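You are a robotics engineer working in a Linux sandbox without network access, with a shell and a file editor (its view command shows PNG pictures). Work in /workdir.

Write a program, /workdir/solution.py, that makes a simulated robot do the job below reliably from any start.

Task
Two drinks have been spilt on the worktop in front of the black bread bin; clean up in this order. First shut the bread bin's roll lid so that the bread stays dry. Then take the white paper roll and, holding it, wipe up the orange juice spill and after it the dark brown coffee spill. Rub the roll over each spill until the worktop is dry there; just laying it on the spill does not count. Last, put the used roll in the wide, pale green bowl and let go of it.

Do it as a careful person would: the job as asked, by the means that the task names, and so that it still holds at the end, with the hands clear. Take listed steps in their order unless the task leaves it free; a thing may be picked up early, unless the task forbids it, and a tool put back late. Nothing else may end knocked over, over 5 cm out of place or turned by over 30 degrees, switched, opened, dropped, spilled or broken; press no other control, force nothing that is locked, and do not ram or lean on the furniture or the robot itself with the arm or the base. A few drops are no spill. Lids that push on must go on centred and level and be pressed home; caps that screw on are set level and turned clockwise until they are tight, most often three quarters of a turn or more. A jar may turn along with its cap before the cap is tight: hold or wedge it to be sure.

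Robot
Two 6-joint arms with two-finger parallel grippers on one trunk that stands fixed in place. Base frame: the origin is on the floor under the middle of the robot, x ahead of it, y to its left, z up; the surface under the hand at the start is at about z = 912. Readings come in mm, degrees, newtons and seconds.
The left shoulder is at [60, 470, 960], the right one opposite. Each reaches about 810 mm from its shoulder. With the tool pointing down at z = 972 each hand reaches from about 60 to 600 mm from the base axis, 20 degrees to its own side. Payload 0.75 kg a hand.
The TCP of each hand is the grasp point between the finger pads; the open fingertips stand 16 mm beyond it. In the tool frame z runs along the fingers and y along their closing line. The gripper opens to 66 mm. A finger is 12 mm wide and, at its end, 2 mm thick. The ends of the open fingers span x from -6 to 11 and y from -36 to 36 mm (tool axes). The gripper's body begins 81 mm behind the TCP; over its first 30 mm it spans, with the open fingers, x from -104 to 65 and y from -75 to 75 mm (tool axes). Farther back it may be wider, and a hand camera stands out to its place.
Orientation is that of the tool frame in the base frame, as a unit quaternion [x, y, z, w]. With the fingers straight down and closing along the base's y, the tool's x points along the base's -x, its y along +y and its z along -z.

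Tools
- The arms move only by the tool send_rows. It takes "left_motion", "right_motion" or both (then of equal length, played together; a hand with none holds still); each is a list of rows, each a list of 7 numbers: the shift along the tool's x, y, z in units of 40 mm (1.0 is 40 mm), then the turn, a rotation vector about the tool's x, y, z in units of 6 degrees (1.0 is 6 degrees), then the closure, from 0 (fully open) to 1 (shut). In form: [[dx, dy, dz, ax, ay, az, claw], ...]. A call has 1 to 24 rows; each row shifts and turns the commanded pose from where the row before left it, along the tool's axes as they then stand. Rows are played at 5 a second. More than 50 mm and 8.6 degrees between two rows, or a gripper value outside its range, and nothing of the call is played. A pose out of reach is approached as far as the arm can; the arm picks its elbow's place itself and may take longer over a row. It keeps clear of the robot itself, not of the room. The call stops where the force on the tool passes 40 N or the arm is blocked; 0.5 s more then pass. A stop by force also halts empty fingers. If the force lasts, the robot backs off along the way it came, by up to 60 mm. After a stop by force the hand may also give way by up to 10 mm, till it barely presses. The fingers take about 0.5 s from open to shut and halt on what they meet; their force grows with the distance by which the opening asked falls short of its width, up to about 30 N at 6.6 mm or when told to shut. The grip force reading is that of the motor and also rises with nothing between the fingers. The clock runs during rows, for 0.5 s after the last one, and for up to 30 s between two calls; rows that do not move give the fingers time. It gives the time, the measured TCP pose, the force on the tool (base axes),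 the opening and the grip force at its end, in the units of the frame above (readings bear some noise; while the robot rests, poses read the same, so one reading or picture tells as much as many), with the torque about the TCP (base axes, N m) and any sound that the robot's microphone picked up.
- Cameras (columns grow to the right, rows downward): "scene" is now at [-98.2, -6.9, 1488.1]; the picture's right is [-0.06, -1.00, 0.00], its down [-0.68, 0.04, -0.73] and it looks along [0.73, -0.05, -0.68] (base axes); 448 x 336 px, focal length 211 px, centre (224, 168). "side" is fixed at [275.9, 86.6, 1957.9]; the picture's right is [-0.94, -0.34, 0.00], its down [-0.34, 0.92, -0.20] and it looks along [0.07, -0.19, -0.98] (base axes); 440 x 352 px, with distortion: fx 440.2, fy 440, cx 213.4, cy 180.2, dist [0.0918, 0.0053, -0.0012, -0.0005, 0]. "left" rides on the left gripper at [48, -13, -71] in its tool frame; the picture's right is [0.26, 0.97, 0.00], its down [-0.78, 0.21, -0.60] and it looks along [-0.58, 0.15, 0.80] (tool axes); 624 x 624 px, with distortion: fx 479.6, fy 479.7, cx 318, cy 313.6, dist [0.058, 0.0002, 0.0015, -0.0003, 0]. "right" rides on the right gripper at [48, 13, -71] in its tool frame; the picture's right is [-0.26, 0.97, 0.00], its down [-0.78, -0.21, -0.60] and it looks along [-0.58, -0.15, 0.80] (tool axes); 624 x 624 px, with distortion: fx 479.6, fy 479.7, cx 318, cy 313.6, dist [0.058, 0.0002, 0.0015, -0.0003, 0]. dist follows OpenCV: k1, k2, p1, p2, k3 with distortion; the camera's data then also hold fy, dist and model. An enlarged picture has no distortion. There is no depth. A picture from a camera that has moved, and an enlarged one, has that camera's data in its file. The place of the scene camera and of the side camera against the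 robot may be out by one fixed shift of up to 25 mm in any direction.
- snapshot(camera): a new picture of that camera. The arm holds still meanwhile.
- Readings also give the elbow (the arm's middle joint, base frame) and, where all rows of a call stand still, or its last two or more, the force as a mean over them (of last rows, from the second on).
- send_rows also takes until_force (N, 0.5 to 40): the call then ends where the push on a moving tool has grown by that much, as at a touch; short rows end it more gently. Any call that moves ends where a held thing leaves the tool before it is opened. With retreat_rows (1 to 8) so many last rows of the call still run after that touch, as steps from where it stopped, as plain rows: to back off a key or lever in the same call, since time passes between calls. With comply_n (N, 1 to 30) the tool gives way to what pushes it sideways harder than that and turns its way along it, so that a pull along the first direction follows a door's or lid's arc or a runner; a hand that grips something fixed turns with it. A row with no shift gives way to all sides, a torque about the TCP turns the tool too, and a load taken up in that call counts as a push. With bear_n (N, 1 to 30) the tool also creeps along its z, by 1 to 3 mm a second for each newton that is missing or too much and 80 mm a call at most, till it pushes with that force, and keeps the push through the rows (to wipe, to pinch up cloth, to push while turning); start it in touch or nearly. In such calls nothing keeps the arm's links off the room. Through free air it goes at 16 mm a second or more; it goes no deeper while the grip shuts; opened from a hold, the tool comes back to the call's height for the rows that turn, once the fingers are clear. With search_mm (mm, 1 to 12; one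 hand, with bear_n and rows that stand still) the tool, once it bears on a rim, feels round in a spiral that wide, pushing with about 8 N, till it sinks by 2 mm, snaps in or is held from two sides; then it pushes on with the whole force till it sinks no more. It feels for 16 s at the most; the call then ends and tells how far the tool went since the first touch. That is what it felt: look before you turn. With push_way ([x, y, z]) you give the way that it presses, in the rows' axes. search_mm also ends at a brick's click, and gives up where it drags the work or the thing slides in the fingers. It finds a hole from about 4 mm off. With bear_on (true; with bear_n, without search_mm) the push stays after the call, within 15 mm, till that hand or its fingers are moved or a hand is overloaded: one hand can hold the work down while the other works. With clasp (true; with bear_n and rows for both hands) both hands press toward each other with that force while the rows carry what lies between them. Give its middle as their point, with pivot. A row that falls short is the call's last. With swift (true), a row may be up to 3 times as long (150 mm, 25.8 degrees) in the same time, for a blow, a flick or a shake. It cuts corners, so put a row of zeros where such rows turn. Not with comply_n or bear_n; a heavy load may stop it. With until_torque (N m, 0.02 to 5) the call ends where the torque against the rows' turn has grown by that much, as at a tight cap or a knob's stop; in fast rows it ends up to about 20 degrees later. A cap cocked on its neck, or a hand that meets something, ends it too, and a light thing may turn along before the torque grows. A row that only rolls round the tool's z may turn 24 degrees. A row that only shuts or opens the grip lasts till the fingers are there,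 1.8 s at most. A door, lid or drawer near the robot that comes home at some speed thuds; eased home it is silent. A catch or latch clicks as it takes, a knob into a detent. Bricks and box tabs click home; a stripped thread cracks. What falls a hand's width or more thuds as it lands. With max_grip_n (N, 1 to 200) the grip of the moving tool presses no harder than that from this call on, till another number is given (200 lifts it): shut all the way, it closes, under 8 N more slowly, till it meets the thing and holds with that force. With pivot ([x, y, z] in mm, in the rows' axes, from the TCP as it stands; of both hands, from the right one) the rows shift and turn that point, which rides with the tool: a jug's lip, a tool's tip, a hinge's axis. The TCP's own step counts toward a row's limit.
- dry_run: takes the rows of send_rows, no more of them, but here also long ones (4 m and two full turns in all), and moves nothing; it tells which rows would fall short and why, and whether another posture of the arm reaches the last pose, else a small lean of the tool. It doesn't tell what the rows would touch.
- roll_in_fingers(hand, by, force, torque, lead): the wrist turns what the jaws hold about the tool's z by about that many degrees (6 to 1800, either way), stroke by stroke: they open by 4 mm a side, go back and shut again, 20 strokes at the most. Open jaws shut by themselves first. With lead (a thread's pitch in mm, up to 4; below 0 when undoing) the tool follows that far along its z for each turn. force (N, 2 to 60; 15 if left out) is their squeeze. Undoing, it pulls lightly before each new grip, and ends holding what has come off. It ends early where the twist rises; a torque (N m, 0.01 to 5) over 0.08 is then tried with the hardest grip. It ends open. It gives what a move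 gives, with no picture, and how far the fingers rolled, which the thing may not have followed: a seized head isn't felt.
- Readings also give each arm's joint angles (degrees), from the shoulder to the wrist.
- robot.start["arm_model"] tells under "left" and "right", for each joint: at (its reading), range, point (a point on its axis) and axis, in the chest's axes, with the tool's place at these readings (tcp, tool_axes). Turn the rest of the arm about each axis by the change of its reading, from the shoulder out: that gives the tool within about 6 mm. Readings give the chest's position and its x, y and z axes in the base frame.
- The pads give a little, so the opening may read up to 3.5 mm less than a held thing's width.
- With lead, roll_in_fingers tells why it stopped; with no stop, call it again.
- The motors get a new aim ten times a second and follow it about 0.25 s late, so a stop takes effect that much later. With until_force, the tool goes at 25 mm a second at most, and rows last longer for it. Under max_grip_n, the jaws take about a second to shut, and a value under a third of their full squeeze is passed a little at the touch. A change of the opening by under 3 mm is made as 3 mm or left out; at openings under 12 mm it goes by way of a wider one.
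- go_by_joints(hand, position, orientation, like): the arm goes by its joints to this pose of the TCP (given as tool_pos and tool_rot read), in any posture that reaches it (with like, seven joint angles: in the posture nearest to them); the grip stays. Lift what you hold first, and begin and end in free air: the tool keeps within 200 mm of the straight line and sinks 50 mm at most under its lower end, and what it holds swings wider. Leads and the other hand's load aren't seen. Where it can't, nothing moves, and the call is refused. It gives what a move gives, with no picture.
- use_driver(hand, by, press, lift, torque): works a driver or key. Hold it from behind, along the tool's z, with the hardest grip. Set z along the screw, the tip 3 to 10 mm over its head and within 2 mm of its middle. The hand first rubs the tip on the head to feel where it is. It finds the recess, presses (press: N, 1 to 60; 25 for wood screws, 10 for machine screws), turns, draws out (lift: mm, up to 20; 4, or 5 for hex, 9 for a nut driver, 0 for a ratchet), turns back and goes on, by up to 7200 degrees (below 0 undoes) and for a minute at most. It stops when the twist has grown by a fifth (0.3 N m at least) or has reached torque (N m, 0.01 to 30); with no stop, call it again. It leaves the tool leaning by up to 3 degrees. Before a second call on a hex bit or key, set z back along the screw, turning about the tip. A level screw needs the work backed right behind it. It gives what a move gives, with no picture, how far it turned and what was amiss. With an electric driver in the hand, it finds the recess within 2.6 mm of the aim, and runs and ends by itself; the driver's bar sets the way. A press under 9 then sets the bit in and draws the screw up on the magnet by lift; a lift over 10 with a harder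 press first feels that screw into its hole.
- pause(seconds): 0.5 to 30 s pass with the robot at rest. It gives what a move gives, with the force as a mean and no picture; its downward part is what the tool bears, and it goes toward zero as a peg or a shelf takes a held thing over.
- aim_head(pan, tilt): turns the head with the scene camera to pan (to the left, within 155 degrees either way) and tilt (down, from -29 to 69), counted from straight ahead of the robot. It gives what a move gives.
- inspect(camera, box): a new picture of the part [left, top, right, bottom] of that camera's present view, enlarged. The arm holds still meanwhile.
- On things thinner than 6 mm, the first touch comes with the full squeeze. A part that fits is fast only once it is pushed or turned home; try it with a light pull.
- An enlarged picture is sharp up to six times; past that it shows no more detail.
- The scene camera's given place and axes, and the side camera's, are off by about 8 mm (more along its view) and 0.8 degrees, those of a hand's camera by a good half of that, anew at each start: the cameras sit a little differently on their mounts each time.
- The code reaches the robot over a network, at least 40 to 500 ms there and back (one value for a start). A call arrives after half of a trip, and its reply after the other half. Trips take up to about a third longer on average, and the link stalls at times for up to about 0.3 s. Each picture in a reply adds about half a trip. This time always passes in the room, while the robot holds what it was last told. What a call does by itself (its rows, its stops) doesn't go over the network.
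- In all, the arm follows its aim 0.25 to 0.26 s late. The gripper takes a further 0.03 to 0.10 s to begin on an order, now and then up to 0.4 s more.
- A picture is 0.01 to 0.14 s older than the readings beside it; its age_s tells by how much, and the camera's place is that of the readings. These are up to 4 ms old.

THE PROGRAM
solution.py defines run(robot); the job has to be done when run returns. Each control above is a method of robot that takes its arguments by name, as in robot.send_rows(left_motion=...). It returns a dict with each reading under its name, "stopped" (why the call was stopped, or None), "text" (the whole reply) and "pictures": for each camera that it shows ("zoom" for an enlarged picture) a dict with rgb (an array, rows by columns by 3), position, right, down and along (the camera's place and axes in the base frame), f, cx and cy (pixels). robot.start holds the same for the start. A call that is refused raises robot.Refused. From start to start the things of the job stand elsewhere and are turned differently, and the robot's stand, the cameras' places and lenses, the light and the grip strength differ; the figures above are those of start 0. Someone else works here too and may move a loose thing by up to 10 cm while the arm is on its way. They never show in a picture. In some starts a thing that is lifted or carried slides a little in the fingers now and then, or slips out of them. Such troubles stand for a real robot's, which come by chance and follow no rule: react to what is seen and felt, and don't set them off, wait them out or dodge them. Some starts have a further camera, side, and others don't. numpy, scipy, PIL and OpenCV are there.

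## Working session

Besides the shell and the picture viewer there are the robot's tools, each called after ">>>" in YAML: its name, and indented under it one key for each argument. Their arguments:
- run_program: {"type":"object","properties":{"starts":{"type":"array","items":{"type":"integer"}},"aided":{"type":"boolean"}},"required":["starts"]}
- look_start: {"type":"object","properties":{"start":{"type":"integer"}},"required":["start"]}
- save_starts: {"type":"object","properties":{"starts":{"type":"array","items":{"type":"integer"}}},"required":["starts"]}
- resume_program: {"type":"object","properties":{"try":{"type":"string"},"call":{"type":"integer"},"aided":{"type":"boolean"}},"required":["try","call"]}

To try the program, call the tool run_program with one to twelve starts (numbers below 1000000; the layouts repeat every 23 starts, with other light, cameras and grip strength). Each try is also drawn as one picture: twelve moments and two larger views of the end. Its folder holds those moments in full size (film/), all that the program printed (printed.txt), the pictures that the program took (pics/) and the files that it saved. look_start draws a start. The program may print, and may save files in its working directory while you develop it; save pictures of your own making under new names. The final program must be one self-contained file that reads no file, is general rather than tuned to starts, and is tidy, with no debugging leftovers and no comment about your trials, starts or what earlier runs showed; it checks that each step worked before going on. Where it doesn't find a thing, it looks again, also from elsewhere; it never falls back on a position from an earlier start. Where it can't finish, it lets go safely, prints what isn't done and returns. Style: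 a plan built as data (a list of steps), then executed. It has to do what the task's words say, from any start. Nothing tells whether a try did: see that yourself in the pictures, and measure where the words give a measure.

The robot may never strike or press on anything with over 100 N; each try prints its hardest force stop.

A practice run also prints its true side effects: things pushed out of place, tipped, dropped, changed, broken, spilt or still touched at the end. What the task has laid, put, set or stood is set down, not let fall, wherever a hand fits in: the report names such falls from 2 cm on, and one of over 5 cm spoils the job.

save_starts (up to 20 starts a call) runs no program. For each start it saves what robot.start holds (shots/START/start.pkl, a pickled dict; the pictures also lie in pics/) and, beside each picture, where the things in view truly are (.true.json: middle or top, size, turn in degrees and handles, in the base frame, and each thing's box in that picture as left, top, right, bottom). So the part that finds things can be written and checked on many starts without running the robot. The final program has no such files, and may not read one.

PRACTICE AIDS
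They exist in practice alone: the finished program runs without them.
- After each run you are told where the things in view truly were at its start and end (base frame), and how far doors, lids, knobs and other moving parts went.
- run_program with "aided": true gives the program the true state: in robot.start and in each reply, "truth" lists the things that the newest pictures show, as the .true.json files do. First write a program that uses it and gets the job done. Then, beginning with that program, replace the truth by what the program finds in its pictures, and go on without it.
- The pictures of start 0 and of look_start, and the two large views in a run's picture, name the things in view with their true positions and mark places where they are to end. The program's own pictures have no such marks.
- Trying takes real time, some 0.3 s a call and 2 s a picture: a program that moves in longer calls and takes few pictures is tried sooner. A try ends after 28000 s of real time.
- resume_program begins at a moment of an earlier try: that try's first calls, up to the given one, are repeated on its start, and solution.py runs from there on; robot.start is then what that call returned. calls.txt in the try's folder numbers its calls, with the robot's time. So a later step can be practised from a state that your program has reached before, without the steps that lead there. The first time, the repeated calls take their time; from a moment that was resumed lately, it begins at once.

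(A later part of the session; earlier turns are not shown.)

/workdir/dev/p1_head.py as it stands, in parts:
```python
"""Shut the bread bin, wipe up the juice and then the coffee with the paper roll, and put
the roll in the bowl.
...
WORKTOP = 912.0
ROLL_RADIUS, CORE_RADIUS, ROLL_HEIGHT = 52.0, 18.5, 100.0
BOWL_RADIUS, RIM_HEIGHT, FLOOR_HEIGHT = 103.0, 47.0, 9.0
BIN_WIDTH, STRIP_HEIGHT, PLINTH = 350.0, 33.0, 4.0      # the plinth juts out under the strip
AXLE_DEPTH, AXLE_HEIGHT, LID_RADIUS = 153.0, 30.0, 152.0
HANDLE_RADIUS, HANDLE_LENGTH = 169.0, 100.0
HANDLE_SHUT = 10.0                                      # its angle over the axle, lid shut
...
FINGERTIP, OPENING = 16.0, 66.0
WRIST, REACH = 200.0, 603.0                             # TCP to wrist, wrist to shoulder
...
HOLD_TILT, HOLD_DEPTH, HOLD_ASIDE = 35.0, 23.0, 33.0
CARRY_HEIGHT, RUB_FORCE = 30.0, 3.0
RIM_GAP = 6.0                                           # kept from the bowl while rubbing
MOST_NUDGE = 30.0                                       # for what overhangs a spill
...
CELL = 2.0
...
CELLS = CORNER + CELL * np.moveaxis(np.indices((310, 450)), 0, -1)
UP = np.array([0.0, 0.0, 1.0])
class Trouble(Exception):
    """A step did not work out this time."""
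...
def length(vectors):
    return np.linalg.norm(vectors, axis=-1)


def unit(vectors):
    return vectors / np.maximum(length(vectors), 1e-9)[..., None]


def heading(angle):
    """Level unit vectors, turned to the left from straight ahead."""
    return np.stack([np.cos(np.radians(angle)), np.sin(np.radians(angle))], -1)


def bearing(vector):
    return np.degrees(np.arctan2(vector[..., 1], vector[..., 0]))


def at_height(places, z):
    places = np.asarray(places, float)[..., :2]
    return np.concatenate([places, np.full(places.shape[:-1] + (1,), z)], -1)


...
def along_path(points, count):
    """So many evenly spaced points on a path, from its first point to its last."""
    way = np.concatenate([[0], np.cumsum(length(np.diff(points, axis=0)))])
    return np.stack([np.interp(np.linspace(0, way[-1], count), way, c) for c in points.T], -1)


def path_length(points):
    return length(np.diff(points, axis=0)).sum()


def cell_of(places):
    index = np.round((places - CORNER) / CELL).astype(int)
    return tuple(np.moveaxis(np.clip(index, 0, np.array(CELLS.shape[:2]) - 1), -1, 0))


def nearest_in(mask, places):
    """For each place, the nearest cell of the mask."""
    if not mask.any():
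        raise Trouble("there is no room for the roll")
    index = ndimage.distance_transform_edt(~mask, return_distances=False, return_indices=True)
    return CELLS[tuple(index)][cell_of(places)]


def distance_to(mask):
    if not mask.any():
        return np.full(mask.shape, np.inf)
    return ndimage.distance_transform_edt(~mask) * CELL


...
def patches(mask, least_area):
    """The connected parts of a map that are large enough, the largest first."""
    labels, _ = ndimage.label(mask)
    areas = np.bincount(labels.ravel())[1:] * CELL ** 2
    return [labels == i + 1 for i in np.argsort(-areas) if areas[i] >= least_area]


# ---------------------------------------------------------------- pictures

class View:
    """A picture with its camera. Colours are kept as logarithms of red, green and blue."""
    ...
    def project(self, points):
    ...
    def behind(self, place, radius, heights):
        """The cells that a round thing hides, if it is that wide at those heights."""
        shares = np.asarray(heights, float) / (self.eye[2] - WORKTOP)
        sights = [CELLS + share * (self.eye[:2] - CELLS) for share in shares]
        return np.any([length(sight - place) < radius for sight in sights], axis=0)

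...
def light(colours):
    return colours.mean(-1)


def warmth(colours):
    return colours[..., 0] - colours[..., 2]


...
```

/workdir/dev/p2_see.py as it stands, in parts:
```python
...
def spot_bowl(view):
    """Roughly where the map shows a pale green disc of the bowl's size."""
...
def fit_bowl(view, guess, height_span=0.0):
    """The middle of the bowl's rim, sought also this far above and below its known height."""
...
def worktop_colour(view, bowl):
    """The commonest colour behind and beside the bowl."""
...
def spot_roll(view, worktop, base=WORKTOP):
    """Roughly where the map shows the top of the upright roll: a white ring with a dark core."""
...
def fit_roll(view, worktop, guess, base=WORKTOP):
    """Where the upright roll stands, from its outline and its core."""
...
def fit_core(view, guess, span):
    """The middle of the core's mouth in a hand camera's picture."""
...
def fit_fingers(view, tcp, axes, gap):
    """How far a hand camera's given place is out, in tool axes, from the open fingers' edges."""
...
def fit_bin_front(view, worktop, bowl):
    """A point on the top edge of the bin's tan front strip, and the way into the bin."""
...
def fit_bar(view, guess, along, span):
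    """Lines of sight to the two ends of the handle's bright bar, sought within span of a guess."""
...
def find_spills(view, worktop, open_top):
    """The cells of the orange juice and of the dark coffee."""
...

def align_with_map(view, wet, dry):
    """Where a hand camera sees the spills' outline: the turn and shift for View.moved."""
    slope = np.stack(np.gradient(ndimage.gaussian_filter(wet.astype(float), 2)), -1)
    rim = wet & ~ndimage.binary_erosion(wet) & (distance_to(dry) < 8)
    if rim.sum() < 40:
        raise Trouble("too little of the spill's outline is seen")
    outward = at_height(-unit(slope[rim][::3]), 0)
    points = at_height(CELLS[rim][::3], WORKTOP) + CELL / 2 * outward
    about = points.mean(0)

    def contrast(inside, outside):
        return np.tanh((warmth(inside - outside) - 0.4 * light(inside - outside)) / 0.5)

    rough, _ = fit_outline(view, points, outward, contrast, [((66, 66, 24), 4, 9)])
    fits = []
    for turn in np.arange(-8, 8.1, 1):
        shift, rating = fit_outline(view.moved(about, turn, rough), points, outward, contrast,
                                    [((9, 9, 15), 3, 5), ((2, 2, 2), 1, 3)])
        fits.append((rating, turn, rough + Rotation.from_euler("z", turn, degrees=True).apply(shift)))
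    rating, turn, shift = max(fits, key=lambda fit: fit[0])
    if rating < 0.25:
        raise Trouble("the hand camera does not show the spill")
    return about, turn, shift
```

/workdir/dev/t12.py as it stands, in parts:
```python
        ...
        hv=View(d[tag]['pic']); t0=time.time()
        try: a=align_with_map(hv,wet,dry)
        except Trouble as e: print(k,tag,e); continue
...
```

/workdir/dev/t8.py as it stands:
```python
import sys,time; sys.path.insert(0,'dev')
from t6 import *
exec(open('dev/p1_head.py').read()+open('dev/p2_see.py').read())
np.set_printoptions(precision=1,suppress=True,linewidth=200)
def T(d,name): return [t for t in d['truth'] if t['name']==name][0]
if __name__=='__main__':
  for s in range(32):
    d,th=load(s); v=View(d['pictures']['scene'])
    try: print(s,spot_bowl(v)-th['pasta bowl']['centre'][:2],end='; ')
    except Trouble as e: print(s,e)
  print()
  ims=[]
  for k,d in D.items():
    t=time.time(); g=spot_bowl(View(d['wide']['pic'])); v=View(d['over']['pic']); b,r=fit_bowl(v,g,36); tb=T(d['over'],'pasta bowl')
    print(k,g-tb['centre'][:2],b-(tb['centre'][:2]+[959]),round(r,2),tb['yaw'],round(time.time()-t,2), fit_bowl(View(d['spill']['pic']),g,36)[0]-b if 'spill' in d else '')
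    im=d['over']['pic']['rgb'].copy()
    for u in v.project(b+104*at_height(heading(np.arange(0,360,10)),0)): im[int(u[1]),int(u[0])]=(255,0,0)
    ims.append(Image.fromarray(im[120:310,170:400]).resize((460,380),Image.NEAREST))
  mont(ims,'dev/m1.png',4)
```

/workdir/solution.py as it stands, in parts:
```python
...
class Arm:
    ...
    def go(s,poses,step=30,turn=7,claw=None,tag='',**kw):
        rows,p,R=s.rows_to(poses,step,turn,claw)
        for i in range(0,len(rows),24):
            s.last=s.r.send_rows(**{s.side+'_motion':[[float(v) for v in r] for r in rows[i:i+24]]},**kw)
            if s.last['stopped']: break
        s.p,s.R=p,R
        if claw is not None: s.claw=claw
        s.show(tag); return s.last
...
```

View /workdir/dev/m1.png

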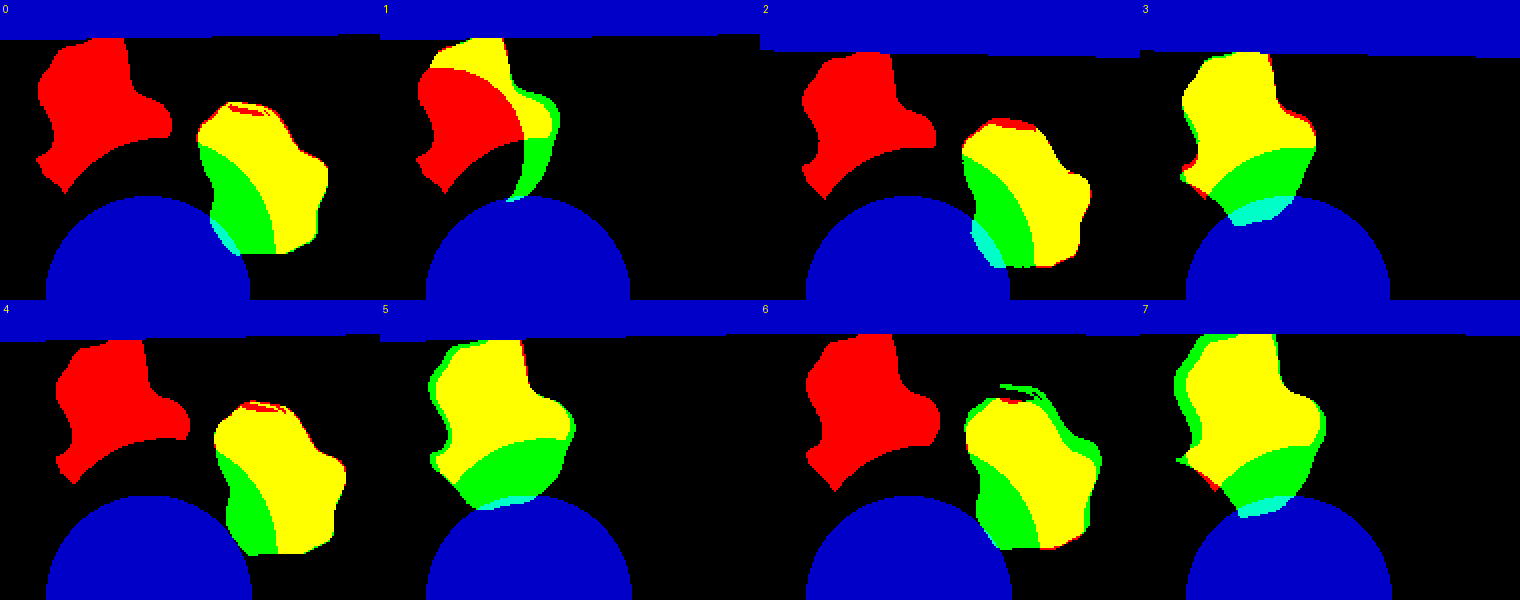

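```bash
cd /workdir; python3 - <<'E'
s=open('dev/p2_see.py').read()
s=s.replace('def align_with_map(view, wet, dry):','def align_with_map(view, worktop, wet, dry):')
s=s.replace('''        return np.tanh((warmth(inside - outside) - 0.4 * light(inside - outside)) / 0.5)
''','''        within, without = (np.tanh((warmth(c - worktop) - 0.25) / 0.15) for c in (inside, outside))
        return (within - without) / 2
''').replace('[((66, 66, 24), 4, 9)]','[((66, 66, 12), 4, 9)]').replace('[((9, 9, 15), 3, 5), ((2, 2, 2), 1, 3)]','[((9, 9, 9), 3, 5), ((2, 2, 2), 1, 3)]')
open('dev/p2_see.py','w').write(s)
E
sed -i 's/align_with_map(hv,wet,dry)/align_with_map(hv,worktop_colour(hv,bowl),wet,dry)/' dev/t12.py; python3 dev/t12.py
cat > dev/p3_arm.py <<'E'


# ---------------------------------------------------------------- the arms

def tool_axes(turn, tilt):
    """The tool with its fingers tilted from straight down toward a heading."""
    return Rotation.from_euler("yz", [-tilt, turn], degrees=True).as_matrix() @ np.diag([-1.0, 1.0, -1.0])


class Arm:
    """One arm. It keeps track of its aim, which the soft joints follow only roughly."""

    def __init__(self, robot, name):
        self.robot, self.name = robot, name
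        self.side = 1 if name == "left" else -1
        self.shoulder = np.array([60.0, 470.0 * self.side, 960.0])
        self.closure, self.holding = 0.0, False
        self.camera_shift, self.camera_rating = np.zeros(3), 0.0
        self.read(robot.start)
        self.aim, self.aim_axes = self.tcp, self.axes

    def read(self, reply):
        self.tcp = np.array(reply[self.name + "_tool_pos"], float)
        self.axes = Rotation.from_quat(reply[self.name + "_tool_rot"]).as_matrix()
        self.gap = reply[self.name + "_finger_gap"]
        self.joints = reply[self.name + "_joint angles"]

    def bearing_to(self, place):
        return bearing(place[:2] - self.shoulder[:2])

    def reaches(self, tcp, axes, spare=7.0):
        return length(tcp - WRIST * axes[:, 2] - self.shoulder) <= REACH - spare

    def has_roll(self):
        return abs(self.gap - (ROLL_RADIUS - CORE_RADIUS)) < 14

    def move(self, path, axes=None, step=30.0, rest=0, press=False):
        """Aims along a path, turning evenly to the given axes, then rests for some rows."""
        path = np.vstack([self.aim, path])
        axes = self.aim_axes if axes is None else axes
        turn = Rotation.from_matrix(self.aim_axes.T @ axes).as_rotvec(degrees=True)
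        count = int(max(path_length(path) / step, length(turn) / 7)) + 1
        turn_a_row = Rotation.from_rotvec(turn / count, degrees=True).as_matrix()
        rows, frame, points = [], self.aim_axes, along_path(path, count + 1)
        for before, after in zip(points, points[1:]):
            rows.append([*((after - before) @ frame / 40), *(turn / count / 6), self.closure])
            frame = frame @ turn_a_row
            if not self.reaches(after, frame, spare=0):
                raise Trouble(f"the {self.name} arm does not reach that far")
        rows += [[0, 0, 0, 0, 0, 0, self.closure]] * rest
        options = {"bear_n": RUB_FORCE, "push_way": (-UP @ axes).tolist()} if press else {}
        self.aim, self.aim_axes = points[-1], axes
        for part in np.array_split(np.array(rows, float), -(-len(rows) // 24)):
            reply = self.robot.send_rows(**{self.name + "_motion": part.tolist()}, **options)
            self.read(reply)
            slipped = self.holding and not self.has_roll()
            if reply["stopped"] or slipped:
                self.aim, self.aim_axes = self.tcp, self.axes
                self.holding = self.holding and not slipped
                raise Trouble("the roll slipped out" if slipped else f"stopped: {reply['stopped']}")

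    def move_by(self, shift, **how):
        self.move([self.aim + shift], **how)

    def settle(self, target, within=3.0, step=8.0):
        """Shifts the aim until the hand itself has come to the target."""
        for _ in range(4):
            if length(target - self.tcp) < within:
                break
            self.move_by(target - self.tcp, step=step)

    def rise_to(self, z, within=3.0):
        """Lifts the hand until it has itself come up to this height."""
        for _ in range(8):
            if self.tcp[2] > z - within:
                return
            self.move_by(max(z - self.tcp[2], 5.0) * UP, step=8)
        raise Trouble(f"the {self.name} hand does not come up")

    def grip(self, closure):
        self.closure = closure
        self.move_by(0, rest=3)

    def back_out(self):
        """Opens the fingers and draws them back and up."""
        self.holding = False
        self.grip(0.0)
        self.move_by(55 * unit(0.2 * UP - self.aim_axes[:, 2]), step=7)

    def park(self):
        """Goes up and aside, out of the head camera's way, and makes aim and arm agree."""
        place, axes = self.shoulder + [240, 0, 230], tool_axes(0, 15)
        over = self.aim + 0.2 * (place - self.aim)
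        self.closure = 0.0
        self.move([at_height(over, max(over[2], place[2] - 50)), place], axes)
        self.read(self.robot.go_by_joints(hand=self.name, position=place.tolist(), like=self.joints,
                                          orientation=Rotation.from_matrix(axes).as_quat().tolist()))

    def view(self):
        """A picture from this hand. The open fingers in it show where the camera truly is."""
        reply = self.robot.snapshot(camera=self.name)
        self.read(reply)
        picture = reply["pictures"][self.name]
        if self.gap > OPENING - 3:
            shift, rating = fit_fingers(View(picture), self.tcp, self.axes, self.gap)
            if rating > self.camera_rating:
                self.camera_shift, self.camera_rating = shift, rating
        return View(picture, self.axes @ self.camera_shift)
E
cat > dev/p4_job.py <<'E'


# ---------------------------------------------------------------- what the head camera knows

class Scene:
    """The map of the worktop. Its places differ from the arms' by a small offset."""

    def __init__(self, robot):
        self.robot = robot
        self.shift = np.zeros(3)

    def wide(self):
        self.whole = View(self.robot.snapshot(camera="scene")["pictures"]["scene"], self.shift)
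        return self.whole

    def zoom(self, point, half_width):
        """An enlarged picture of the surroundings of a point."""
        size = self.whole.size
        half = min(half_width * self.whole.focal[0] / length(point - self.whole.eye) / size[0], 0.5) * size
        middle = np.clip(self.whole.project(point), half, size - half)
        box = np.round(np.concatenate([middle - half, middle + half])).astype(int).tolist()
        return View(self.robot.inspect(camera="scene", box=box)["pictures"]["zoom"], self.shift)

    def survey(self, pan, tilt):
        """Turns the head to the bowl and maps the bowl, the bin, the spills and the hob."""
        self.shift = np.zeros(3)
        self.robot.aim_head(pan=pan, tilt=tilt)
        sight = at_height(spot_bowl(self.wide()) + [110, 30], WORKTOP) - self.whole.eye
        self.robot.aim_head(pan=float(bearing(sight)), tilt=float(-np.degrees(np.arcsin(unit(sight)[2]))))
        guess = spot_bowl(self.wide())
        rim = fit_bowl(self.zoom(at_height(guess, WORKTOP + RIM_HEIGHT), 170), guess, height_span=40)
        self.shift = (WORKTOP + RIM_HEIGHT - rim[2]) * UP
        self.bowl = self.first_bowl = rim[:2]
        self.wide()
        view = self.zoom(at_height(self.bowl + [120, 0], WORKTOP), 330)
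        worktop = worktop_colour(view, self.bowl)
        self.front, self.inward = fit_bin_front(view, worktop, self.bowl)
        self.first_front = self.front
        self.spills = find_spills(view, worktop, self.open_top())
        self.wet = {name: cells.copy() for name, cells in self.spills.items()}
        self.dry_at_first = self.wet_and_dry(view)[1]
        dark = (light(view.level(WORKTOP) - worktop) < -0.9) & (distance_to(self.spills["coffee"]) > 15)
        self.hob_distance = distance_to(sum(patches(dark & self.open_top(15), 3000), np.zeros_like(dark)))

    def along_bin(self):
        return np.array([-self.inward[1], self.inward[0]])

    def open_top(self, margin=0.0):
        """The cells that the bin neither covers nor hides."""
        off = CELLS - self.front
        return (off @ self.inward < -PLINTH - margin) | (abs(off @ self.along_bin()) > BIN_WIDTH / 2 + 60)

    def lid_point(self, angle, radius):
        """A point in the lid's middle plane, as seen from its axle."""
        level, rise = radius * np.moveaxis(heading(angle), -1, 0)
        return np.multiply.outer(-level, at_height(self.inward, 0)) + np.multiply.outer(rise, UP)

    def axle(self):
        return at_height(self.front + AXLE_DEPTH * self.inward, WORKTOP + AXLE_HEIGHT)

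    def handle_angle(self):
        """Looks at the bin and gives the angle at which its handle stands over the axle."""
        middle = self.axle() + self.lid_point(35, HANDLE_RADIUS)
        view = self.zoom(middle - 40 * UP, 230)
        self.find_bin_again(view)
        along = at_height(self.along_bin(), 0)
        sight = unit(fit_bar(view, middle, along, 100).sum(0))
        angles = np.arange(0, 85, 0.2)
        arc = self.axle() + self.lid_point(angles, HANDLE_RADIUS) - view.eye
        best = abs(arc @ np.cross(sight, along)).argmin()
        aside = (sight * (arc[best] @ sight) - arc[best]) @ along
        self.front = self.front + aside * along[:2]
        return angles[best]

    def find_bin_again(self, view):
        try:
            point, self.inward = fit_bin_front(view, worktop_colour(view, self.bowl), self.bowl)
        except Trouble:
            return
        self.front = self.front + (point - self.front) @ self.inward * self.inward

    def find_bowl_again(self, view):
        try:
            self.bowl = fit_bowl(view, self.bowl)[:2]
        except Trouble:
            self.bowl = fit_bowl(view, spot_bowl(self.wide()))[:2]

    def base_at(self, place):
        """The height at which the roll stands there."""
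        return WORKTOP + FLOOR_HEIGHT * (length(place - self.bowl) < BOWL_RADIUS / 2)

    def find_roll(self):
        view = self.wide()
        guess = spot_roll(view, worktop_colour(view, self.bowl))
        view = self.zoom(at_height((guess + self.bowl) / 2, WORKTOP + 40), 300)
        self.find_bowl_again(view)
        return fit_roll(view, worktop_colour(view, self.bowl), guess, self.base_at(guess))

    def wet_and_dry(self, view):
        """The cells that a picture shows to be wet, and those that it shows to be dry."""
        colours = view.level(WORKTOP) - worktop_colour(view, self.bowl)
        seen = self.open_top() & ~view.behind(self.bowl, BOWL_RADIUS + 4, [RIM_HEIGHT])
        seen &= length(CELLS - self.bowl) > 0.7 * BOWL_RADIUS
        bare = (abs(warmth(colours)) < 0.12) & (light(colours) > -0.7) & (light(colours) < 0.3)
        return seen & (warmth(colours) > 0.22), seen & bare

    def note_wet(self, view, name, hidden=None):
        """Brings the map of a spill up to date with a picture."""
        wet, dry = self.wet_and_dry(view)
        others = np.any([cells for other, cells in self.spills.items() if other != name], axis=0)
        near = distance_to(self.spills[name]) < np.minimum(distance_to(others), 12)
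        wet &= (distance_to(others) > 8) & self.open_top(2)
        wet = sum((part for part in patches(wet, 12) if (part & near).any()), np.zeros_like(wet))
        shown = True if hidden is None else ~hidden
        self.wet[name] = self.wet[name] & ~(dry & shown) | (wet & shown)
        self.spills[name] |= self.wet[name]

    def bin_distance(self, places):
        """How far places are from the bin's plinth or the handle of its shut lid."""
        depth, aside = (places - self.front) @ self.inward, abs((places - self.front) @ self.along_bin())
        jut = HANDLE_RADIUS - AXLE_DEPTH
        return np.minimum(*(np.hypot(np.maximum(-depth - out, 0), np.maximum(aside - width / 2, 0))
                            for out, width in ((PLINTH, BIN_WIDTH), (jut, HANDLE_LENGTH))))

    def room(self, shun=None):
        """For each cell, how much room the roll has there, also from a spill to be shunned."""
        distances = [length(CELLS - self.bowl) - BOWL_RADIUS - RIM_GAP, self.bin_distance(CELLS),
                     self.hob_distance - 4]
        if shun:
            distances.append(distance_to(self.spills[shun]) - 9)
        return np.min(distances, axis=0) - ROLL_RADIUS

    def way_round_bowl(self, start, goal, free):
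        """A path for the roll that passes behind the bowl and keeps to the free cells."""
        ends = np.array([start, goal]) - self.bowl
        count = int(length(goal - start) / 6) + 3
        turns, radii = np.linspace(*bearing(ends), count), np.linspace(*length(ends), count)
        return np.vstack([nearest_in(free, self.bowl + radii[:, None] * heading(turns))[1:-1], goal])


def rubbing_loop(patch, free):
    """A closed path for the roll's middle on which its end sweeps the whole patch."""
    cells = CELLS[patch]
    middle = (cells.min(0) + cells.max(0)) / 2
    ways = heading(np.arange(0, 361, 10))
    rim = cells[((cells - middle) @ ways.T).argmax(0)] + 10 * ways
    rim = along_path(rim, max(int(path_length(rim) / 8), 16))
    radius = np.maximum(length(rim - middle) - (ROLL_RADIUS - 12), 22)
    loop = nearest_in(free, middle + radius[:, None] * unit(rim - middle))
    loop = np.where((length(loop - rim) > ROLL_RADIUS - 6)[:, None], nearest_in(free, rim), loop)
    return nearest_in(free, along_path(loop, int(path_length(loop) / 6) + 2))


# ---------------------------------------------------------------- the job

class Job:
    def __init__(self, robot):
        self.scene = Scene(robot)
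        self.left, self.right = Arm(robot, "left"), Arm(robot, "right")
        self.offset = np.zeros(2)       # from a place on the map to the same place for the arm
        self.stand_z = None             # the hand's height when the roll that it holds stands
        self.alignment = None           # of the left camera's pictures while it watches a spill

    # Looking.

    def look_round(self, attempt):
        self.right.park()
        self.scene.survey(*((-10, 42), (-35, 48), (15, 36))[attempt % 3])

    def look_under_rim(self, arm, name):
        """Aims a hand camera from the side at the part of a spill that the bowl hides."""
        scene = self.scene
        target = scene.bowl + self.offset + 110 * unit(CELLS[scene.spills[name]].mean(0) - scene.bowl)
        for turn in -arm.side * np.arange(90, 45, -5):
            place, axes = at_height(target - 235 * heading(turn), WORKTOP + 205), tool_axes(turn, 24)
            if arm.reaches(place, axes, spare=15):
                break
        arm.move([place], axes)
        view = arm.view()
        alignment = align_with_map(view, worktop_colour(view, scene.bowl), scene.wet[name], scene.dry_at_first)
        scene.note_wet(view.moved(*alignment), name, hidden=scene.dry_at_first | scene.wet[name])
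        return alignment

    def map_juice(self, attempt):
        self.look_under_rim(self.right, "juice")
        self.right.park()

    # The lid.

    def shut_lid(self, attempt):
        """Hooks the shut fingertips over the handle and draws it down its arc."""
        scene, arm = self.scene, self.right
        angle = scene.handle_angle()
        if angle < HANDLE_SHUT + 3:
            return
        along = at_height(scene.along_bin(), 0)
        on_map = scene.axle() + scene.lid_point(angle, HANDLE_RADIUS)
        guess = on_map + at_height(self.offset, 0)
        turn = arm.bearing_to(guess) - 3
        axes = tool_axes(turn, 62)
        vantage = guess + (40 - 8 * attempt) * along + 10 * UP - 115 * axes[:, 2]
        arm.move([at_height((arm.aim + vantage) / 2, max(vantage[2], arm.aim[2])), vantage], axes)
        view = arm.view()
        sights = fit_bar(view, guess + 8 * UP, along, 30)
        ranges = np.linalg.lstsq(sights.T * [-1, 1], HANDLE_LENGTH * along, rcond=None)[0]
        handle = view.eye + ranges @ sights / 2
        if length(handle - guess) > 60:
            raise Trouble("the cameras disagree about the handle")
        self.offset = (handle - on_map)[:2]

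        axle = handle - scene.lid_point(angle, HANDLE_RADIUS) - 20 * along
        angles = np.linspace(angle + 7, HANDLE_SHUT + 1, 12)
        tips = axle + scene.lid_point(angles, LID_RADIUS + np.interp(angles, [15, 50], [4, 1]) - 3 * attempt)
        for tilt in range(58, 76, 2):
            axes = tool_axes(turn, tilt)
            if arm.reaches(tips[0] - FINGERTIP * axes[:, 2], axes):
                break
        first = tips[0] - FINGERTIP * axes[:, 2]
        hover = first + 26 * unit(scene.lid_point(angles[0] - 15, 1.0))
        arm.closure = 1.0
        arm.move([hover + 15 * unit(UP - axes[:, 2]), hover], axes, step=12)
        arm.settle(hover)
        lag = arm.aim - arm.tcp
        arm.move([first + lag], step=5)
        last_axes = tool_axes(turn, 52)
        arm.move(tips + lag - FINGERTIP * np.linspace(axes[:, 2], last_axes[:, 2], len(tips)), last_axes, step=5)
        arm.move_by(45 * unit(0.7 * UP - at_height(scene.inward, 0)), step=8)
        arm.park()
        if scene.handle_angle() > HANDLE_SHUT + 3:
            raise Trouble("the lid is still open")

    # Handling the roll.

    def hand_over(self, arm, places, z, turn):
        """Where the TCP is when it holds the roll at these places on the map."""
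        return at_height(places + self.offset + HOLD_ASIDE * heading(turn + 90 * arm.side), z)

    def turn_of(self, arm):
        return bearing(arm.aim_axes[:, 2])

    def roll_place(self, arm):
        return (arm.tcp - self.hand_over(arm, np.zeros(2), 0, self.turn_of(arm)))[:2]

    def in_reach(self, arm, places, turn, spare=7.0):
        tcp = self.hand_over(arm, places, WORKTOP + ROLL_HEIGHT - 5, turn)
        return arm.reaches(tcp, tool_axes(turn, HOLD_TILT), spare)

    def grasp(self, arm, place):
        """Guides one finger into the roll's core by the hand camera, and pinches the wall."""
        turn = arm.bearing_to(place) + 5 * arm.side
        axes = tool_axes(turn, HOLD_TILT)
        to_tcp = -axes @ [1.25, -arm.side * OPENING / 2, FINGERTIP - HOLD_DEPTH]
        core = at_height(place + self.offset, self.scene.base_at(place) + ROLL_HEIGHT)
        far = core + to_tcp - 110 * axes[:, 2]
        arm.move([far + 25 * UP - 35 * axes[:, 2], far], axes)
        core = fit_core(arm.view(), core, 36)
        for back in (55, 34, 34):
            arm.move_by(core + to_tcp - back * axes[:, 2] - arm.tcp, step=10)
            before, core = core, fit_core(arm.view(), core, 30)
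            if back < 40 and length(core - before) < 5:
                break
        goal = core + to_tcp
        aside = goal - arm.tcp - ((goal - arm.tcp) @ axes[:, 2]) * axes[:, 2]
        arm.move([arm.aim + aside, arm.aim + goal - arm.tcp], step=4)
        if length(goal - arm.tcp) < 14:
            arm.settle(goal, within=4, step=4)
        if length(goal - arm.tcp) > 8:
            raise Trouble("the finger does not go into the core")
        arm.grip(1.0)
        if not arm.has_roll():
            raise Trouble("the fingers missed the roll's wall")
        arm.holding = True
        self.stand_z = arm.tcp[2] - (self.scene.base_at(place) - WORKTOP)

    def look_at_held_roll(self, arm, view=None):
        """Sets the offset anew from where the held roll is seen to stand."""
        scene, place = self.scene, self.roll_place(arm)
        view = view or scene.zoom(at_height((place + scene.bowl) / 2, WORKTOP + 40), 280)
        seen = fit_roll(view, worktop_colour(view, scene.bowl), place, scene.base_at(place))
        self.offset = self.offset + place - seen
        scene.find_bowl_again(view)
        return seen

    def carry(self, arm, goal, turn):
        """Lifts the roll, takes it behind the bowl to the goal and stands it there."""
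        scene, start = self.scene, self.roll_place(arm)
        from_bowl = length(start - scene.bowl) < BOWL_RADIUS
        z = self.stand_z + (RIM_HEIGHT + 15 if from_bowl else CARRY_HEIGHT)
        arm.rise_to(z)
        path = [goal] if from_bowl else scene.way_round_bowl(start, goal, scene.room() > 14)
        turns = np.linspace(self.turn_of(arm), turn, len(path) + 1)[1:]
        for part in np.array_split(np.arange(len(path)), 1 + len(path) // 20):
            points = self.hand_over(arm, np.array(path)[part], arm.aim[2], turns[part])
            arm.move(points, tool_axes(turns[part[-1]], HOLD_TILT), step=14)
            arm.rise_to(z, within=6)
        self.set_down(arm, self.stand_z)

    def set_down(self, arm, z):
        arm.move_by((z + 4 - arm.tcp[2]) * UP, step=6)
        arm.move_by(0, rest=10, press=True)

    def slide(self, path, step=8.0):
        """Rubs the roll along a path on the map, pressing it down."""
        arm = self.right
        arm.move(self.hand_over(arm, np.array(path), arm.aim[2], self.turn_of(arm)), step=step, press=True)

    def slide_to(self, goal, free):
        self.slide(self.scene.way_round_bowl(self.roll_place(self.right), goal, free))

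    def let_go(self, arm):
        """Takes the push off the standing roll, opens the fingers and leaves."""
        arm.rise_to(arm.tcp[2] + 1.5, within=0)
        arm.back_out()
        arm.park()

    def take_roll(self, attempt=0):
        """Takes the roll in the right hand, unless it has it. The left may have to pass it over."""
        scene = self.scene
        if self.right.holding:
            return
        if self.alignment:
            self.alignment = None
            self.left.park()
        place = scene.find_roll()
        if not self.in_reach(self.right, place, self.right.bearing_to(place), spare=10):
            near = self.in_reach(self.right, CELLS, self.right.bearing_to(place), spare=30)
            beside = (CELLS - scene.bowl) @ scene.along_bin() > BOWL_RADIUS
            goal = nearest_in(near & beside & (scene.room("coffee") > 10), place)
            self.grasp(self.left, place)
            self.look_at_held_roll(self.left)
            self.carry(self.left, goal, self.turn_of(self.left))
            self.let_go(self.left)
            place = scene.find_roll()
        self.grasp(self.right, place)
        self.look_at_held_roll(self.right)

    # Wiping.

    def free_cells(self, name, shun):
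        """Where the roll may stand while it wipes this spill."""
        middle = CELLS[self.scene.spills[name]].mean(0)
        free = (self.scene.room(shun) > 0) & (length(CELLS - middle) < 200)
        free &= self.in_reach(self.right, CELLS, self.right.bearing_to(middle), spare=2)
        labels, _ = ndimage.label(free)
        return labels == labels[cell_of(nearest_in(free, middle))]

    def check_spill(self, name):
        """Looks at the spill, the bowl, the bin and the roll. Gives the cells the roll hides."""
        scene, arm = self.scene, self.right
        view = scene.zoom(at_height(scene.bowl + [120, -30], WORKTOP), 270)
        place = self.look_at_held_roll(arm, view)
        self.stand_z = arm.tcp[2]
        scene.find_bin_again(view)
        views = [view] + ([self.left.view().moved(*self.alignment)] if self.alignment else [])
        hidden = [each.behind(place, ROLL_RADIUS + 12, np.linspace(0, ROLL_HEIGHT, 8)) for each in views]
        for each, cells in zip(views, hidden):
            scene.note_wet(each, name, cells)
        return hidden[0]

    def make_room(self, name, shun, efforts):
        """Eases the bowl or the bin back with the roll where it overhangs what is still wet."""
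        scene = self.scene
        cells = CELLS[scene.wet[name]]
        under_rim = BOWL_RADIUS + RIM_GAP - length(cells - scene.bowl)
        out_of_reach = distance_to(scene.room() > 0)[scene.wet[name]] - ROLL_RADIUS
        at_bin = np.where(scene.bin_distance(cells) < 12, out_of_reach, -np.inf)
        for thing, depths, way, beyond, moved in (
                ("bowl", under_rim, None, RIM_GAP, length(scene.bowl - scene.first_bowl)),
                ("bin", at_bin, scene.inward, 0, (scene.front - scene.first_front) @ scene.inward)):
            if depths.max() < -4 or moved + depths.max() > MOST_NUDGE or efforts[thing] > 3:
                continue
            cell = cells[depths.argmax()]
            way = unit(scene.bowl - cell) if way is None else way
            free = self.free_cells(name, shun)
            start = nearest_in(free, cell - (ROLL_RADIUS + 30) * way)
            self.slide_to(start, free)
            self.slide([cell + (beyond + 3 + 5 * efforts[thing] - ROLL_RADIUS) * way], step=3)
            self.slide([start])
            efforts[thing] += 1
            self.check_spill(name)

    def rub(self, name, shun, laps):
        """Rubs round and round over every wet patch of the spill."""
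        scene, free = self.scene, self.free_cells(name, shun)
        for cluster in patches(distance_to(scene.wet[name]) < 20, 0):
            loop = rubbing_loop(cluster & scene.wet[name], free)
            self.slide_to(loop[0], free)
            rounds = int(np.clip(100 * laps / max(path_length(loop), 1), laps, 3 * laps))
            self.slide(np.tile(loop, (rounds, 1)))
            passed = np.zeros_like(free)
            passed[cell_of(loop)] = True
            scene.wet[name] &= ~cluster | (distance_to(passed) > ROLL_RADIUS + 2)

    def wipe(self, attempt, name, shun=None, watch=False):
        """Rubs a spill, looks, and rubs what is left, until the worktop is dry there."""
        scene, arm = self.scene, self.right
        self.take_roll()
        middle = CELLS[scene.spills[name]].mean(0)
        turn, free = arm.bearing_to(middle), self.free_cells(name, shun)
        if arm.tcp[2] > self.stand_z + 12 or distance_to(free)[cell_of(self.roll_place(arm))] > 10:
            self.carry(arm, nearest_in(free & (scene.room(shun) > 12), middle), turn)
        arm.move([self.hand_over(arm, self.roll_place(arm), arm.aim[2], turn)], tool_axes(turn, HOLD_TILT),
                 step=4, press=True)
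        if watch and not self.alignment:
            self.alignment = self.look_under_rim(self.left, name)
        self.check_spill(name)
        efforts = {"bowl": 0, "bin": 0}
        for count in range(7):
            if scene.wet[name].sum() * CELL ** 2 < 16:
                return
            if count:
                self.make_room(name, shun, efforts)
            self.rub(name, shun, 4 if count else 6)
            for side in (-1, 1):
                free = self.free_cells(name, shun)
                self.slide_to(nearest_in(free & (scene.room(shun) > 4), middle + [0, 190 * side]), free)
                if not (self.check_spill(name) & scene.spills[name]).any():
                    break
        if scene.wet[name].sum() * CELL ** 2 > 100:
            raise Trouble(f"some {name} is left")

    # Putting the roll away.

    def put_in_bowl(self, attempt):
        """Swings the roll over the rim, stands it on the bowl's floor and lets go."""
        scene, arm = self.scene, self.right
        self.take_roll()
        if length(self.roll_place(arm) - scene.bowl) > BOWL_RADIUS:
            z = self.stand_z + RIM_HEIGHT + 15
            arm.rise_to(z)
            for _ in range(6):
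                goal = scene.bowl
                way = goal - self.roll_place(arm)
                if length(way) < 5:
                    break
                arm.move_by(at_height(unit(way) * min(length(way), 90), 0), step=10)
                arm.rise_to(z, within=5)
                scene.find_bowl_again(scene.zoom(at_height(goal, WORKTOP + RIM_HEIGHT), 230))
        else:
            arm.rise_to(self.stand_z + FLOOR_HEIGHT + 12)
            arm.settle(self.hand_over(arm, scene.bowl, arm.tcp[2], self.turn_of(arm)), within=5)
        self.set_down(arm, self.stand_z + FLOOR_HEIGHT)
        self.let_go(arm)
        if length(scene.find_roll() - scene.bowl) > BOWL_RADIUS / 2:
            raise Trouble("the roll is not in the bowl")

    def clear_hands(self, attempt):
        self.alignment = None
        self.left.park()

    # When something goes wrong.

    def recover(self):
        """Brings each hand to where any step can begin anew."""
        if self.left.holding:
            self.set_down(self.left, self.stand_z)
            self.let_go(self.left)
        self.alignment = None
        for arm in (self.right, self.left):
            if not arm.holding:
                if arm.tcp[2] < WORKTOP + 200:
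                    arm.back_out()
                arm.park()

    def give_up(self):
        if self.right.holding:
            self.set_down(self.right, self.stand_z + self.scene.base_at(self.roll_place(self.right)) - WORKTOP)
            self.let_go(self.right)
        self.recover()


# What is to be done, the method that does and checks it, its arguments, and how often to try.
PLAN = [
    ("find the bowl, the bin and the spills", Job.look_round, {}, 3),
    ("see how far the juice runs under the bowl", Job.map_juice, {}, 2),
    ("shut the bread bin", Job.shut_lid, {}, 4),
    ("take the paper roll", Job.take_roll, {}, 5),
    ("wipe up the juice", Job.wipe, {"name": "juice", "shun": "coffee"}, 6),
    ("wipe up the coffee", Job.wipe, {"name": "coffee", "watch": True}, 6),
    ("put the roll in the bowl", Job.put_in_bowl, {}, 6),
    ("make sure that the bin is still shut", Job.shut_lid, {}, 2),
    ("take the hands away", Job.clear_hands, {}, 2),
]


def run(robot):
    job = Job(robot)
    for index, (what, method, arguments, tries) in enumerate(PLAN):
        for attempt in range(tries):
            try:
                if attempt:
                    job.recover()
                method(job, attempt, **arguments)
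                break
            except (Trouble, robot.Refused) as trouble:
                print(f"{what}: {trouble}")
        else:
            try:
                job.give_up()
            except (Trouble, robot.Refused) as trouble:
                print(f"letting go: {trouble}")
            print("Not done:", "; ".join(step[0] for step in PLAN[index:]))
            return
    print("Done.")
E
cat > dev/p9_debug.py <<'E'


# ---- development wrapper
import builtins, traceback, pickle, functools
np.set_printoptions(precision=1, suppress=True, linewidth=220)
_f = open('log.txt', 'w')
def log(*a):
    _f.write(' '.join(str(x) for x in a) + '\n'); _f.flush()
def print(*a):
    builtins.print(*a); log('!!!!', *a)
    if 'Done' not in a[0]: log(traceback.format_exc()[-700:])
_S = {'n': 0, 'truth': {}, 'job': None, 'k': 0}
class _Robot:
    def __init__(s, r): s.r = r; s.start = r.start; s.Refused = r.Refused
    def __getattr__(s, name):
        def call(**kw):
            rep = getattr(s.r, name)(**kw); _S['n'] += 1
            if name in ('send_rows', 'go_by_joints'):
                side = kw.get('hand') or ('left' if 'left_motion' in kw else 'right'); arm = getattr(_S['job'], side)
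                ex = [l for l in rep['text'].split('\n') if not l.startswith(('clock', 'left_', 'right_', 'chest', 'head', 'left j', 'right j'))]
                log('  ', _S['n'], side[0], len(kw.get(side + '_motion', [])), 'B' if 'bear_n' in kw else '', 't', rep['clock'], 'tcp', rep[side + '_tool_pos'], 'aim', arm.aim, 'F', rep[side + '_wrist_force'], 'gap', rep[side + '_finger_gap'], ex or '', rep['stopped'] or '')
            elif 'truth' in rep:
                log('  ', _S['n'], name, kw.get('camera', ''), [(t['name'][:6], t['centre'], t.get('tilt', t.get('now')), t.get('yaw')) for t in rep['truth'] if t['name'] in ('toilet roll', 'pasta bowl', 'bread bin roll')])
            else: log('  ', _S['n'], name, kw.get('camera', ''))
            return rep
        return call
def _brief(v):
    if isinstance(v, np.ndarray): return v if v.size < 7 else '[%s]' % (v.sum() if v.dtype == bool else len(v))
    if isinstance(v, (tuple, list)): return ' '.join(str(_brief(x)) for x in v[:4])
    if isinstance(v, float): return round(v, 2)
    return v if isinstance(v, (int, str, dict, type(None))) else getattr(v, 'name', '')
def _wrap(f, state=False):
    @functools.wraps(f)
    def g(*a, **k):
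        if state: log('>', f.__name__, *[_brief(x) for x in a[1:]])
        r = f(*a, **k); j = _S['job']; s = j.scene
        log('<', f.__name__, _brief(r), *(('off', j.offset, 'z', j.stand_z, 'bowl', s.bowl, 'front', s.front, round(bearing(s.inward), 1), {n: int(w.sum() * 4) for n, w in s.wet.items()}) if state and hasattr(s, 'wet') else ()))
        if f.__name__ in ('check_spill', 'look_under_rim'):
            im = np.zeros(CELLS.shape[:2] + (3,), np.uint8); im[s.room() > 0] = 60; im[s.spills['juice'] | s.spills['coffee']] += 40; im[length(CELLS - s.bowl) < 103] = (90, 140, 90); im[s.bin_distance(CELLS) == 0] = (120, 60, 60)
            im[s.wet['juice']] = (0, 160, 255); im[s.wet['coffee']] = (0, 0, 255)
            if 'loop' in _S: im[cell_of(_S['loop'])] = 255
            cv2.imwrite('map_%03d.png' % _S['n'], im[20:260, 40:320][::-1, ::-1])
        if f.__name__ == 'rubbing_loop': _S['loop'] = r
        return r
    return g
for _n in ('fit_core', 'fit_roll', 'fit_fingers', 'spot_roll', 'align_with_map', 'rubbing_loop'): globals()[_n] = _wrap(globals()[_n])
Scene.handle_angle = _wrap(Scene.handle_angle)
for _n in ('grasp', 'carry', 'check_spill', 'make_room', 'rub', 'look_under_rim', 'let_go', 'recover', 'look_at_held_roll'): setattr(Job, _n, _wrap(getattr(Job, _n), True))
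PLAN = [(w, _wrap(m, True), a, t) for w, m, a, t in PLAN]
_init = Job.__init__
def _init2(self, robot): _init(self, robot); _S['job'] = self
Job.__init__ = _init2
_run = run
def run(robot):
    r = _Robot(robot); _run(r)
    j = _S['job']; s = j.scene
    try:
        s.zoom(at_height(s.bowl + [120, -30], WORKTOP), 230)
        t = s.bowl + j.offset + [80, -70]
        j.right.move([[t[0], t[1] - 215, 1110]], tool_axes(90, 22)); r.snapshot(camera='right'); j.right.park()
    except Exception as e: log('dev look', e)
E
cat > dev/build.sh <<'E'
cd /workdir; cat dev/p1_head.py dev/p2_see.py dev/p3_arm.py dev/p4_job.py > solution.py
[ "$1" = final ] || cat dev/p9_debug.py >> solution.py
python3 -m py_compile solution.py && wc -l solution.py
E
bash dev/build.sh
```

```text
12_16 sr 2.0 [-7.9  2.   5. ] nearest 93.2 -52.0 area<109 704 of 14624 0.2
12_16 sl -4.0 [ 9.8 -8.5 -3. ] nearest 94.4 13.0 area<109 316 of 6152 0.1
12_18 sr 3.0 [-6.7 -1.2 13. ] nearest 85.7 -56.0 area<109 1192 of 14228 0.1
12_18 sl -3.0 [ -3.9  14.2 -11. ] nearest 87.6 17.0 area<109 1144 of 15064 0.1
12_2 sr -3.0 [ 9.7 -5.3 -7. ] nearest 103.8 -58.0 area<109 184 of 14996 0.1
12_2 sl -1.0 [-17.1  -3.1   0. ] nearest 94.6 20.0 area<109 828 of 16780 0.1
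12_4 sr -1.0 [ -6.9  -0.9 -20. ] nearest 97.7 -55.0 area<109 452 of 16040 0.1
12_4 sl -2.0 [  7.3 -15.7  -5. ] nearest 97.5 15.0 area<109 480 of 16368 0.1
1066 solution.py
```

>>> run_program:
  starts: [18]
  aided: true

```text
start 18: the program crashed; ended at 10 s after 11 calls; force stops 0; side effects: toilet roll4 was laid on the spill, not wiped over it; picture: runs/013_start18/film.png
truly, at the start (base frame, mm): bread bin roll middle [772.0, -175.0, 1076.0], turned to 48.0 degrees (shut 0.0, open 68.0); toilet roll middle [394.0, 36.0, 962.0], turned 13.0 degrees; pasta bowl4 top [356.0, -175.0, 919.0], turned 9.0 degrees; checked tea towel middle [368.0, 390.0, 982.0], its own corners [[377.0, 264.0, 931.0], [393.0, 476.0, 920.0], [349.0, 515.0, 969.0], [361.0, 284.0, 941.0]], 25% lying open; pasta bowl middle [356.0, -175.0, 935.0], turned 9.0 degrees; food tub middle [485.0, 463.0, 978.0], turned 0.0 degrees; food tub middle [485.0, 465.0, 961.0], turned 0.0 degrees; glass middle [538.0, 303.0, 978.0], turned 0.0 degrees; dish rack middle [577.0, 395.0, 976.0], turned 0.0 degrees; mixing bowl middle [650.0, 467.0, 983.0], turned 0.0 degrees; washing machine power button middle [249.0, -289.0, 776.0], slid to -0.0 (shut 0.0, open 2.0); dish brush middle [677.0, 645.0, 1030.0], turned 1.0 degrees; washing machine start button middle [249.0, -344.0, 776.0], slid to -0.0 (shut 0.0, open 2.0); bowl middle [650.0, 322.0, 964.0], turned 0.0 degrees; washing machine program dial middle [241.0, -66.0, 776.0], turned to -0.0 degrees (shut 0.0, open 315.0)
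truly, at the end (base frame, mm): bread bin roll middle [772.0, -175.0, 1076.0], turned to 48.0 degrees (shut 0.0, open 68.0); toilet roll middle [394.0, 36.0, 962.0], turned 13.0 degrees; pasta bowl4 top [356.0, -175.0, 919.0], turned 9.0 degrees; checked tea towel middle [368.0, 390.0, 982.0], its own corners [[377.0, 264.0, 931.0], [393.0, 476.0, 920.0], [349.0, 515.0, 969.0], [361.0, 284.0, 941.0]], 25% lying open; food tub middle [485.0, 463.0, 978.0], turned 0.0 degrees; large frying pan middle [592.0, -530.0, 954.0], turned 154.0 degrees; food tub middle [485.0, 465.0, 961.0], turned 0.0 degrees; glass middle [538.0, 303.0, 978.0], turned 0.0 degrees; oven function knob middle [268.0, -550.0, 788.0], turned to 0.0 degrees (shut 0.0, open 270.0); pasta bowl middle [356.0, -175.0, 935.0], turned 9.0 degrees; dish rack middle [577.0, 395.0, 976.0], turned 0.0 degrees; washing machine start button middle [249.0, -344.0, 776.0], slid to -0.0 (shut 0.0, open 2.0); mixing bowl middle [650.0, 467.0, 983.0], turned 0.0 degrees; oven temperature knob middle [268.0, -695.0, 788.0], turned to 0.0 degrees (shut 0.0, open 260.0); dish brush middle [677.0, 645.0, 1030.0], turned 1.0 degrees; washing machine power button middle [249.0, -289.0, 776.0], slid to -0.0 (shut 0.0, open 2.0)
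truly, parts that move: bread bin roll turns from 0 (shut) to 68 (open) degrees: 48 at the start, 48 to 48 on the way, 48 at the end; washing machine power button slides from 0 (shut) to 2 (open) mm: -0 at the start, -0 to -0 on the way, -0 at the end; washing machine start button slides from 0 (shut) to 2 (open) mm: -0 at the start, -0 to -0 on the way, -0 at the end; washing machine program dial turns from 0 (shut) to 315 (open) degrees: -0 at the start, -0 to -0 on the way, -0 at the end; oven function knob turns from 0 (shut) to 270 (open) degrees: 0 at the start, 0 to 0 on the way, 0 at the end; oven temperature knob turns from 0 (shut) to 260 (open) degrees: 0 at the start, 0 to 0 on the way, 0 at the end
Traceback (most recent call last):
  File "solution.py", line 1060, in run
    r = _Robot(robot); _run(r)
                       ~~~~^^^
  File "solution.py", line 994, in run
    method(job, attempt, **arguments)
    ~~~~~~^^^^^^^^^^^^^^^^^^^^^^^^^^^
  File "solution.py", line 1041, in g
    r = f(*a, **k); j = _S['job']; s = j.scene
  File "solution.py", line 686, in map_juice
    self.look_under_rim(self.right, "juice")
    ~~~~~~~~~~~~~~~~~~~^^^^^^^^^^^^^^^^^^^^^
  File "solution.py", line 1041, in g
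    r = f(*a, **k); j = _S['job']; s = j.scene
  File "solution.py", line 680, in look_under_rim
    view = arm.view()
  File "solution.py", line 495, in view
    self.read(reply)
    ~~~~~~~~~^^^^^^^
  File "solution.py", line 416, in read
    self.tcp = np.array(reply[self.name + "_tool_pos"], float)
                        ~~~~~^^^^^^^^^^^^^^^^^^^^^^^^^
KeyError: 'right_tool_pos'
```

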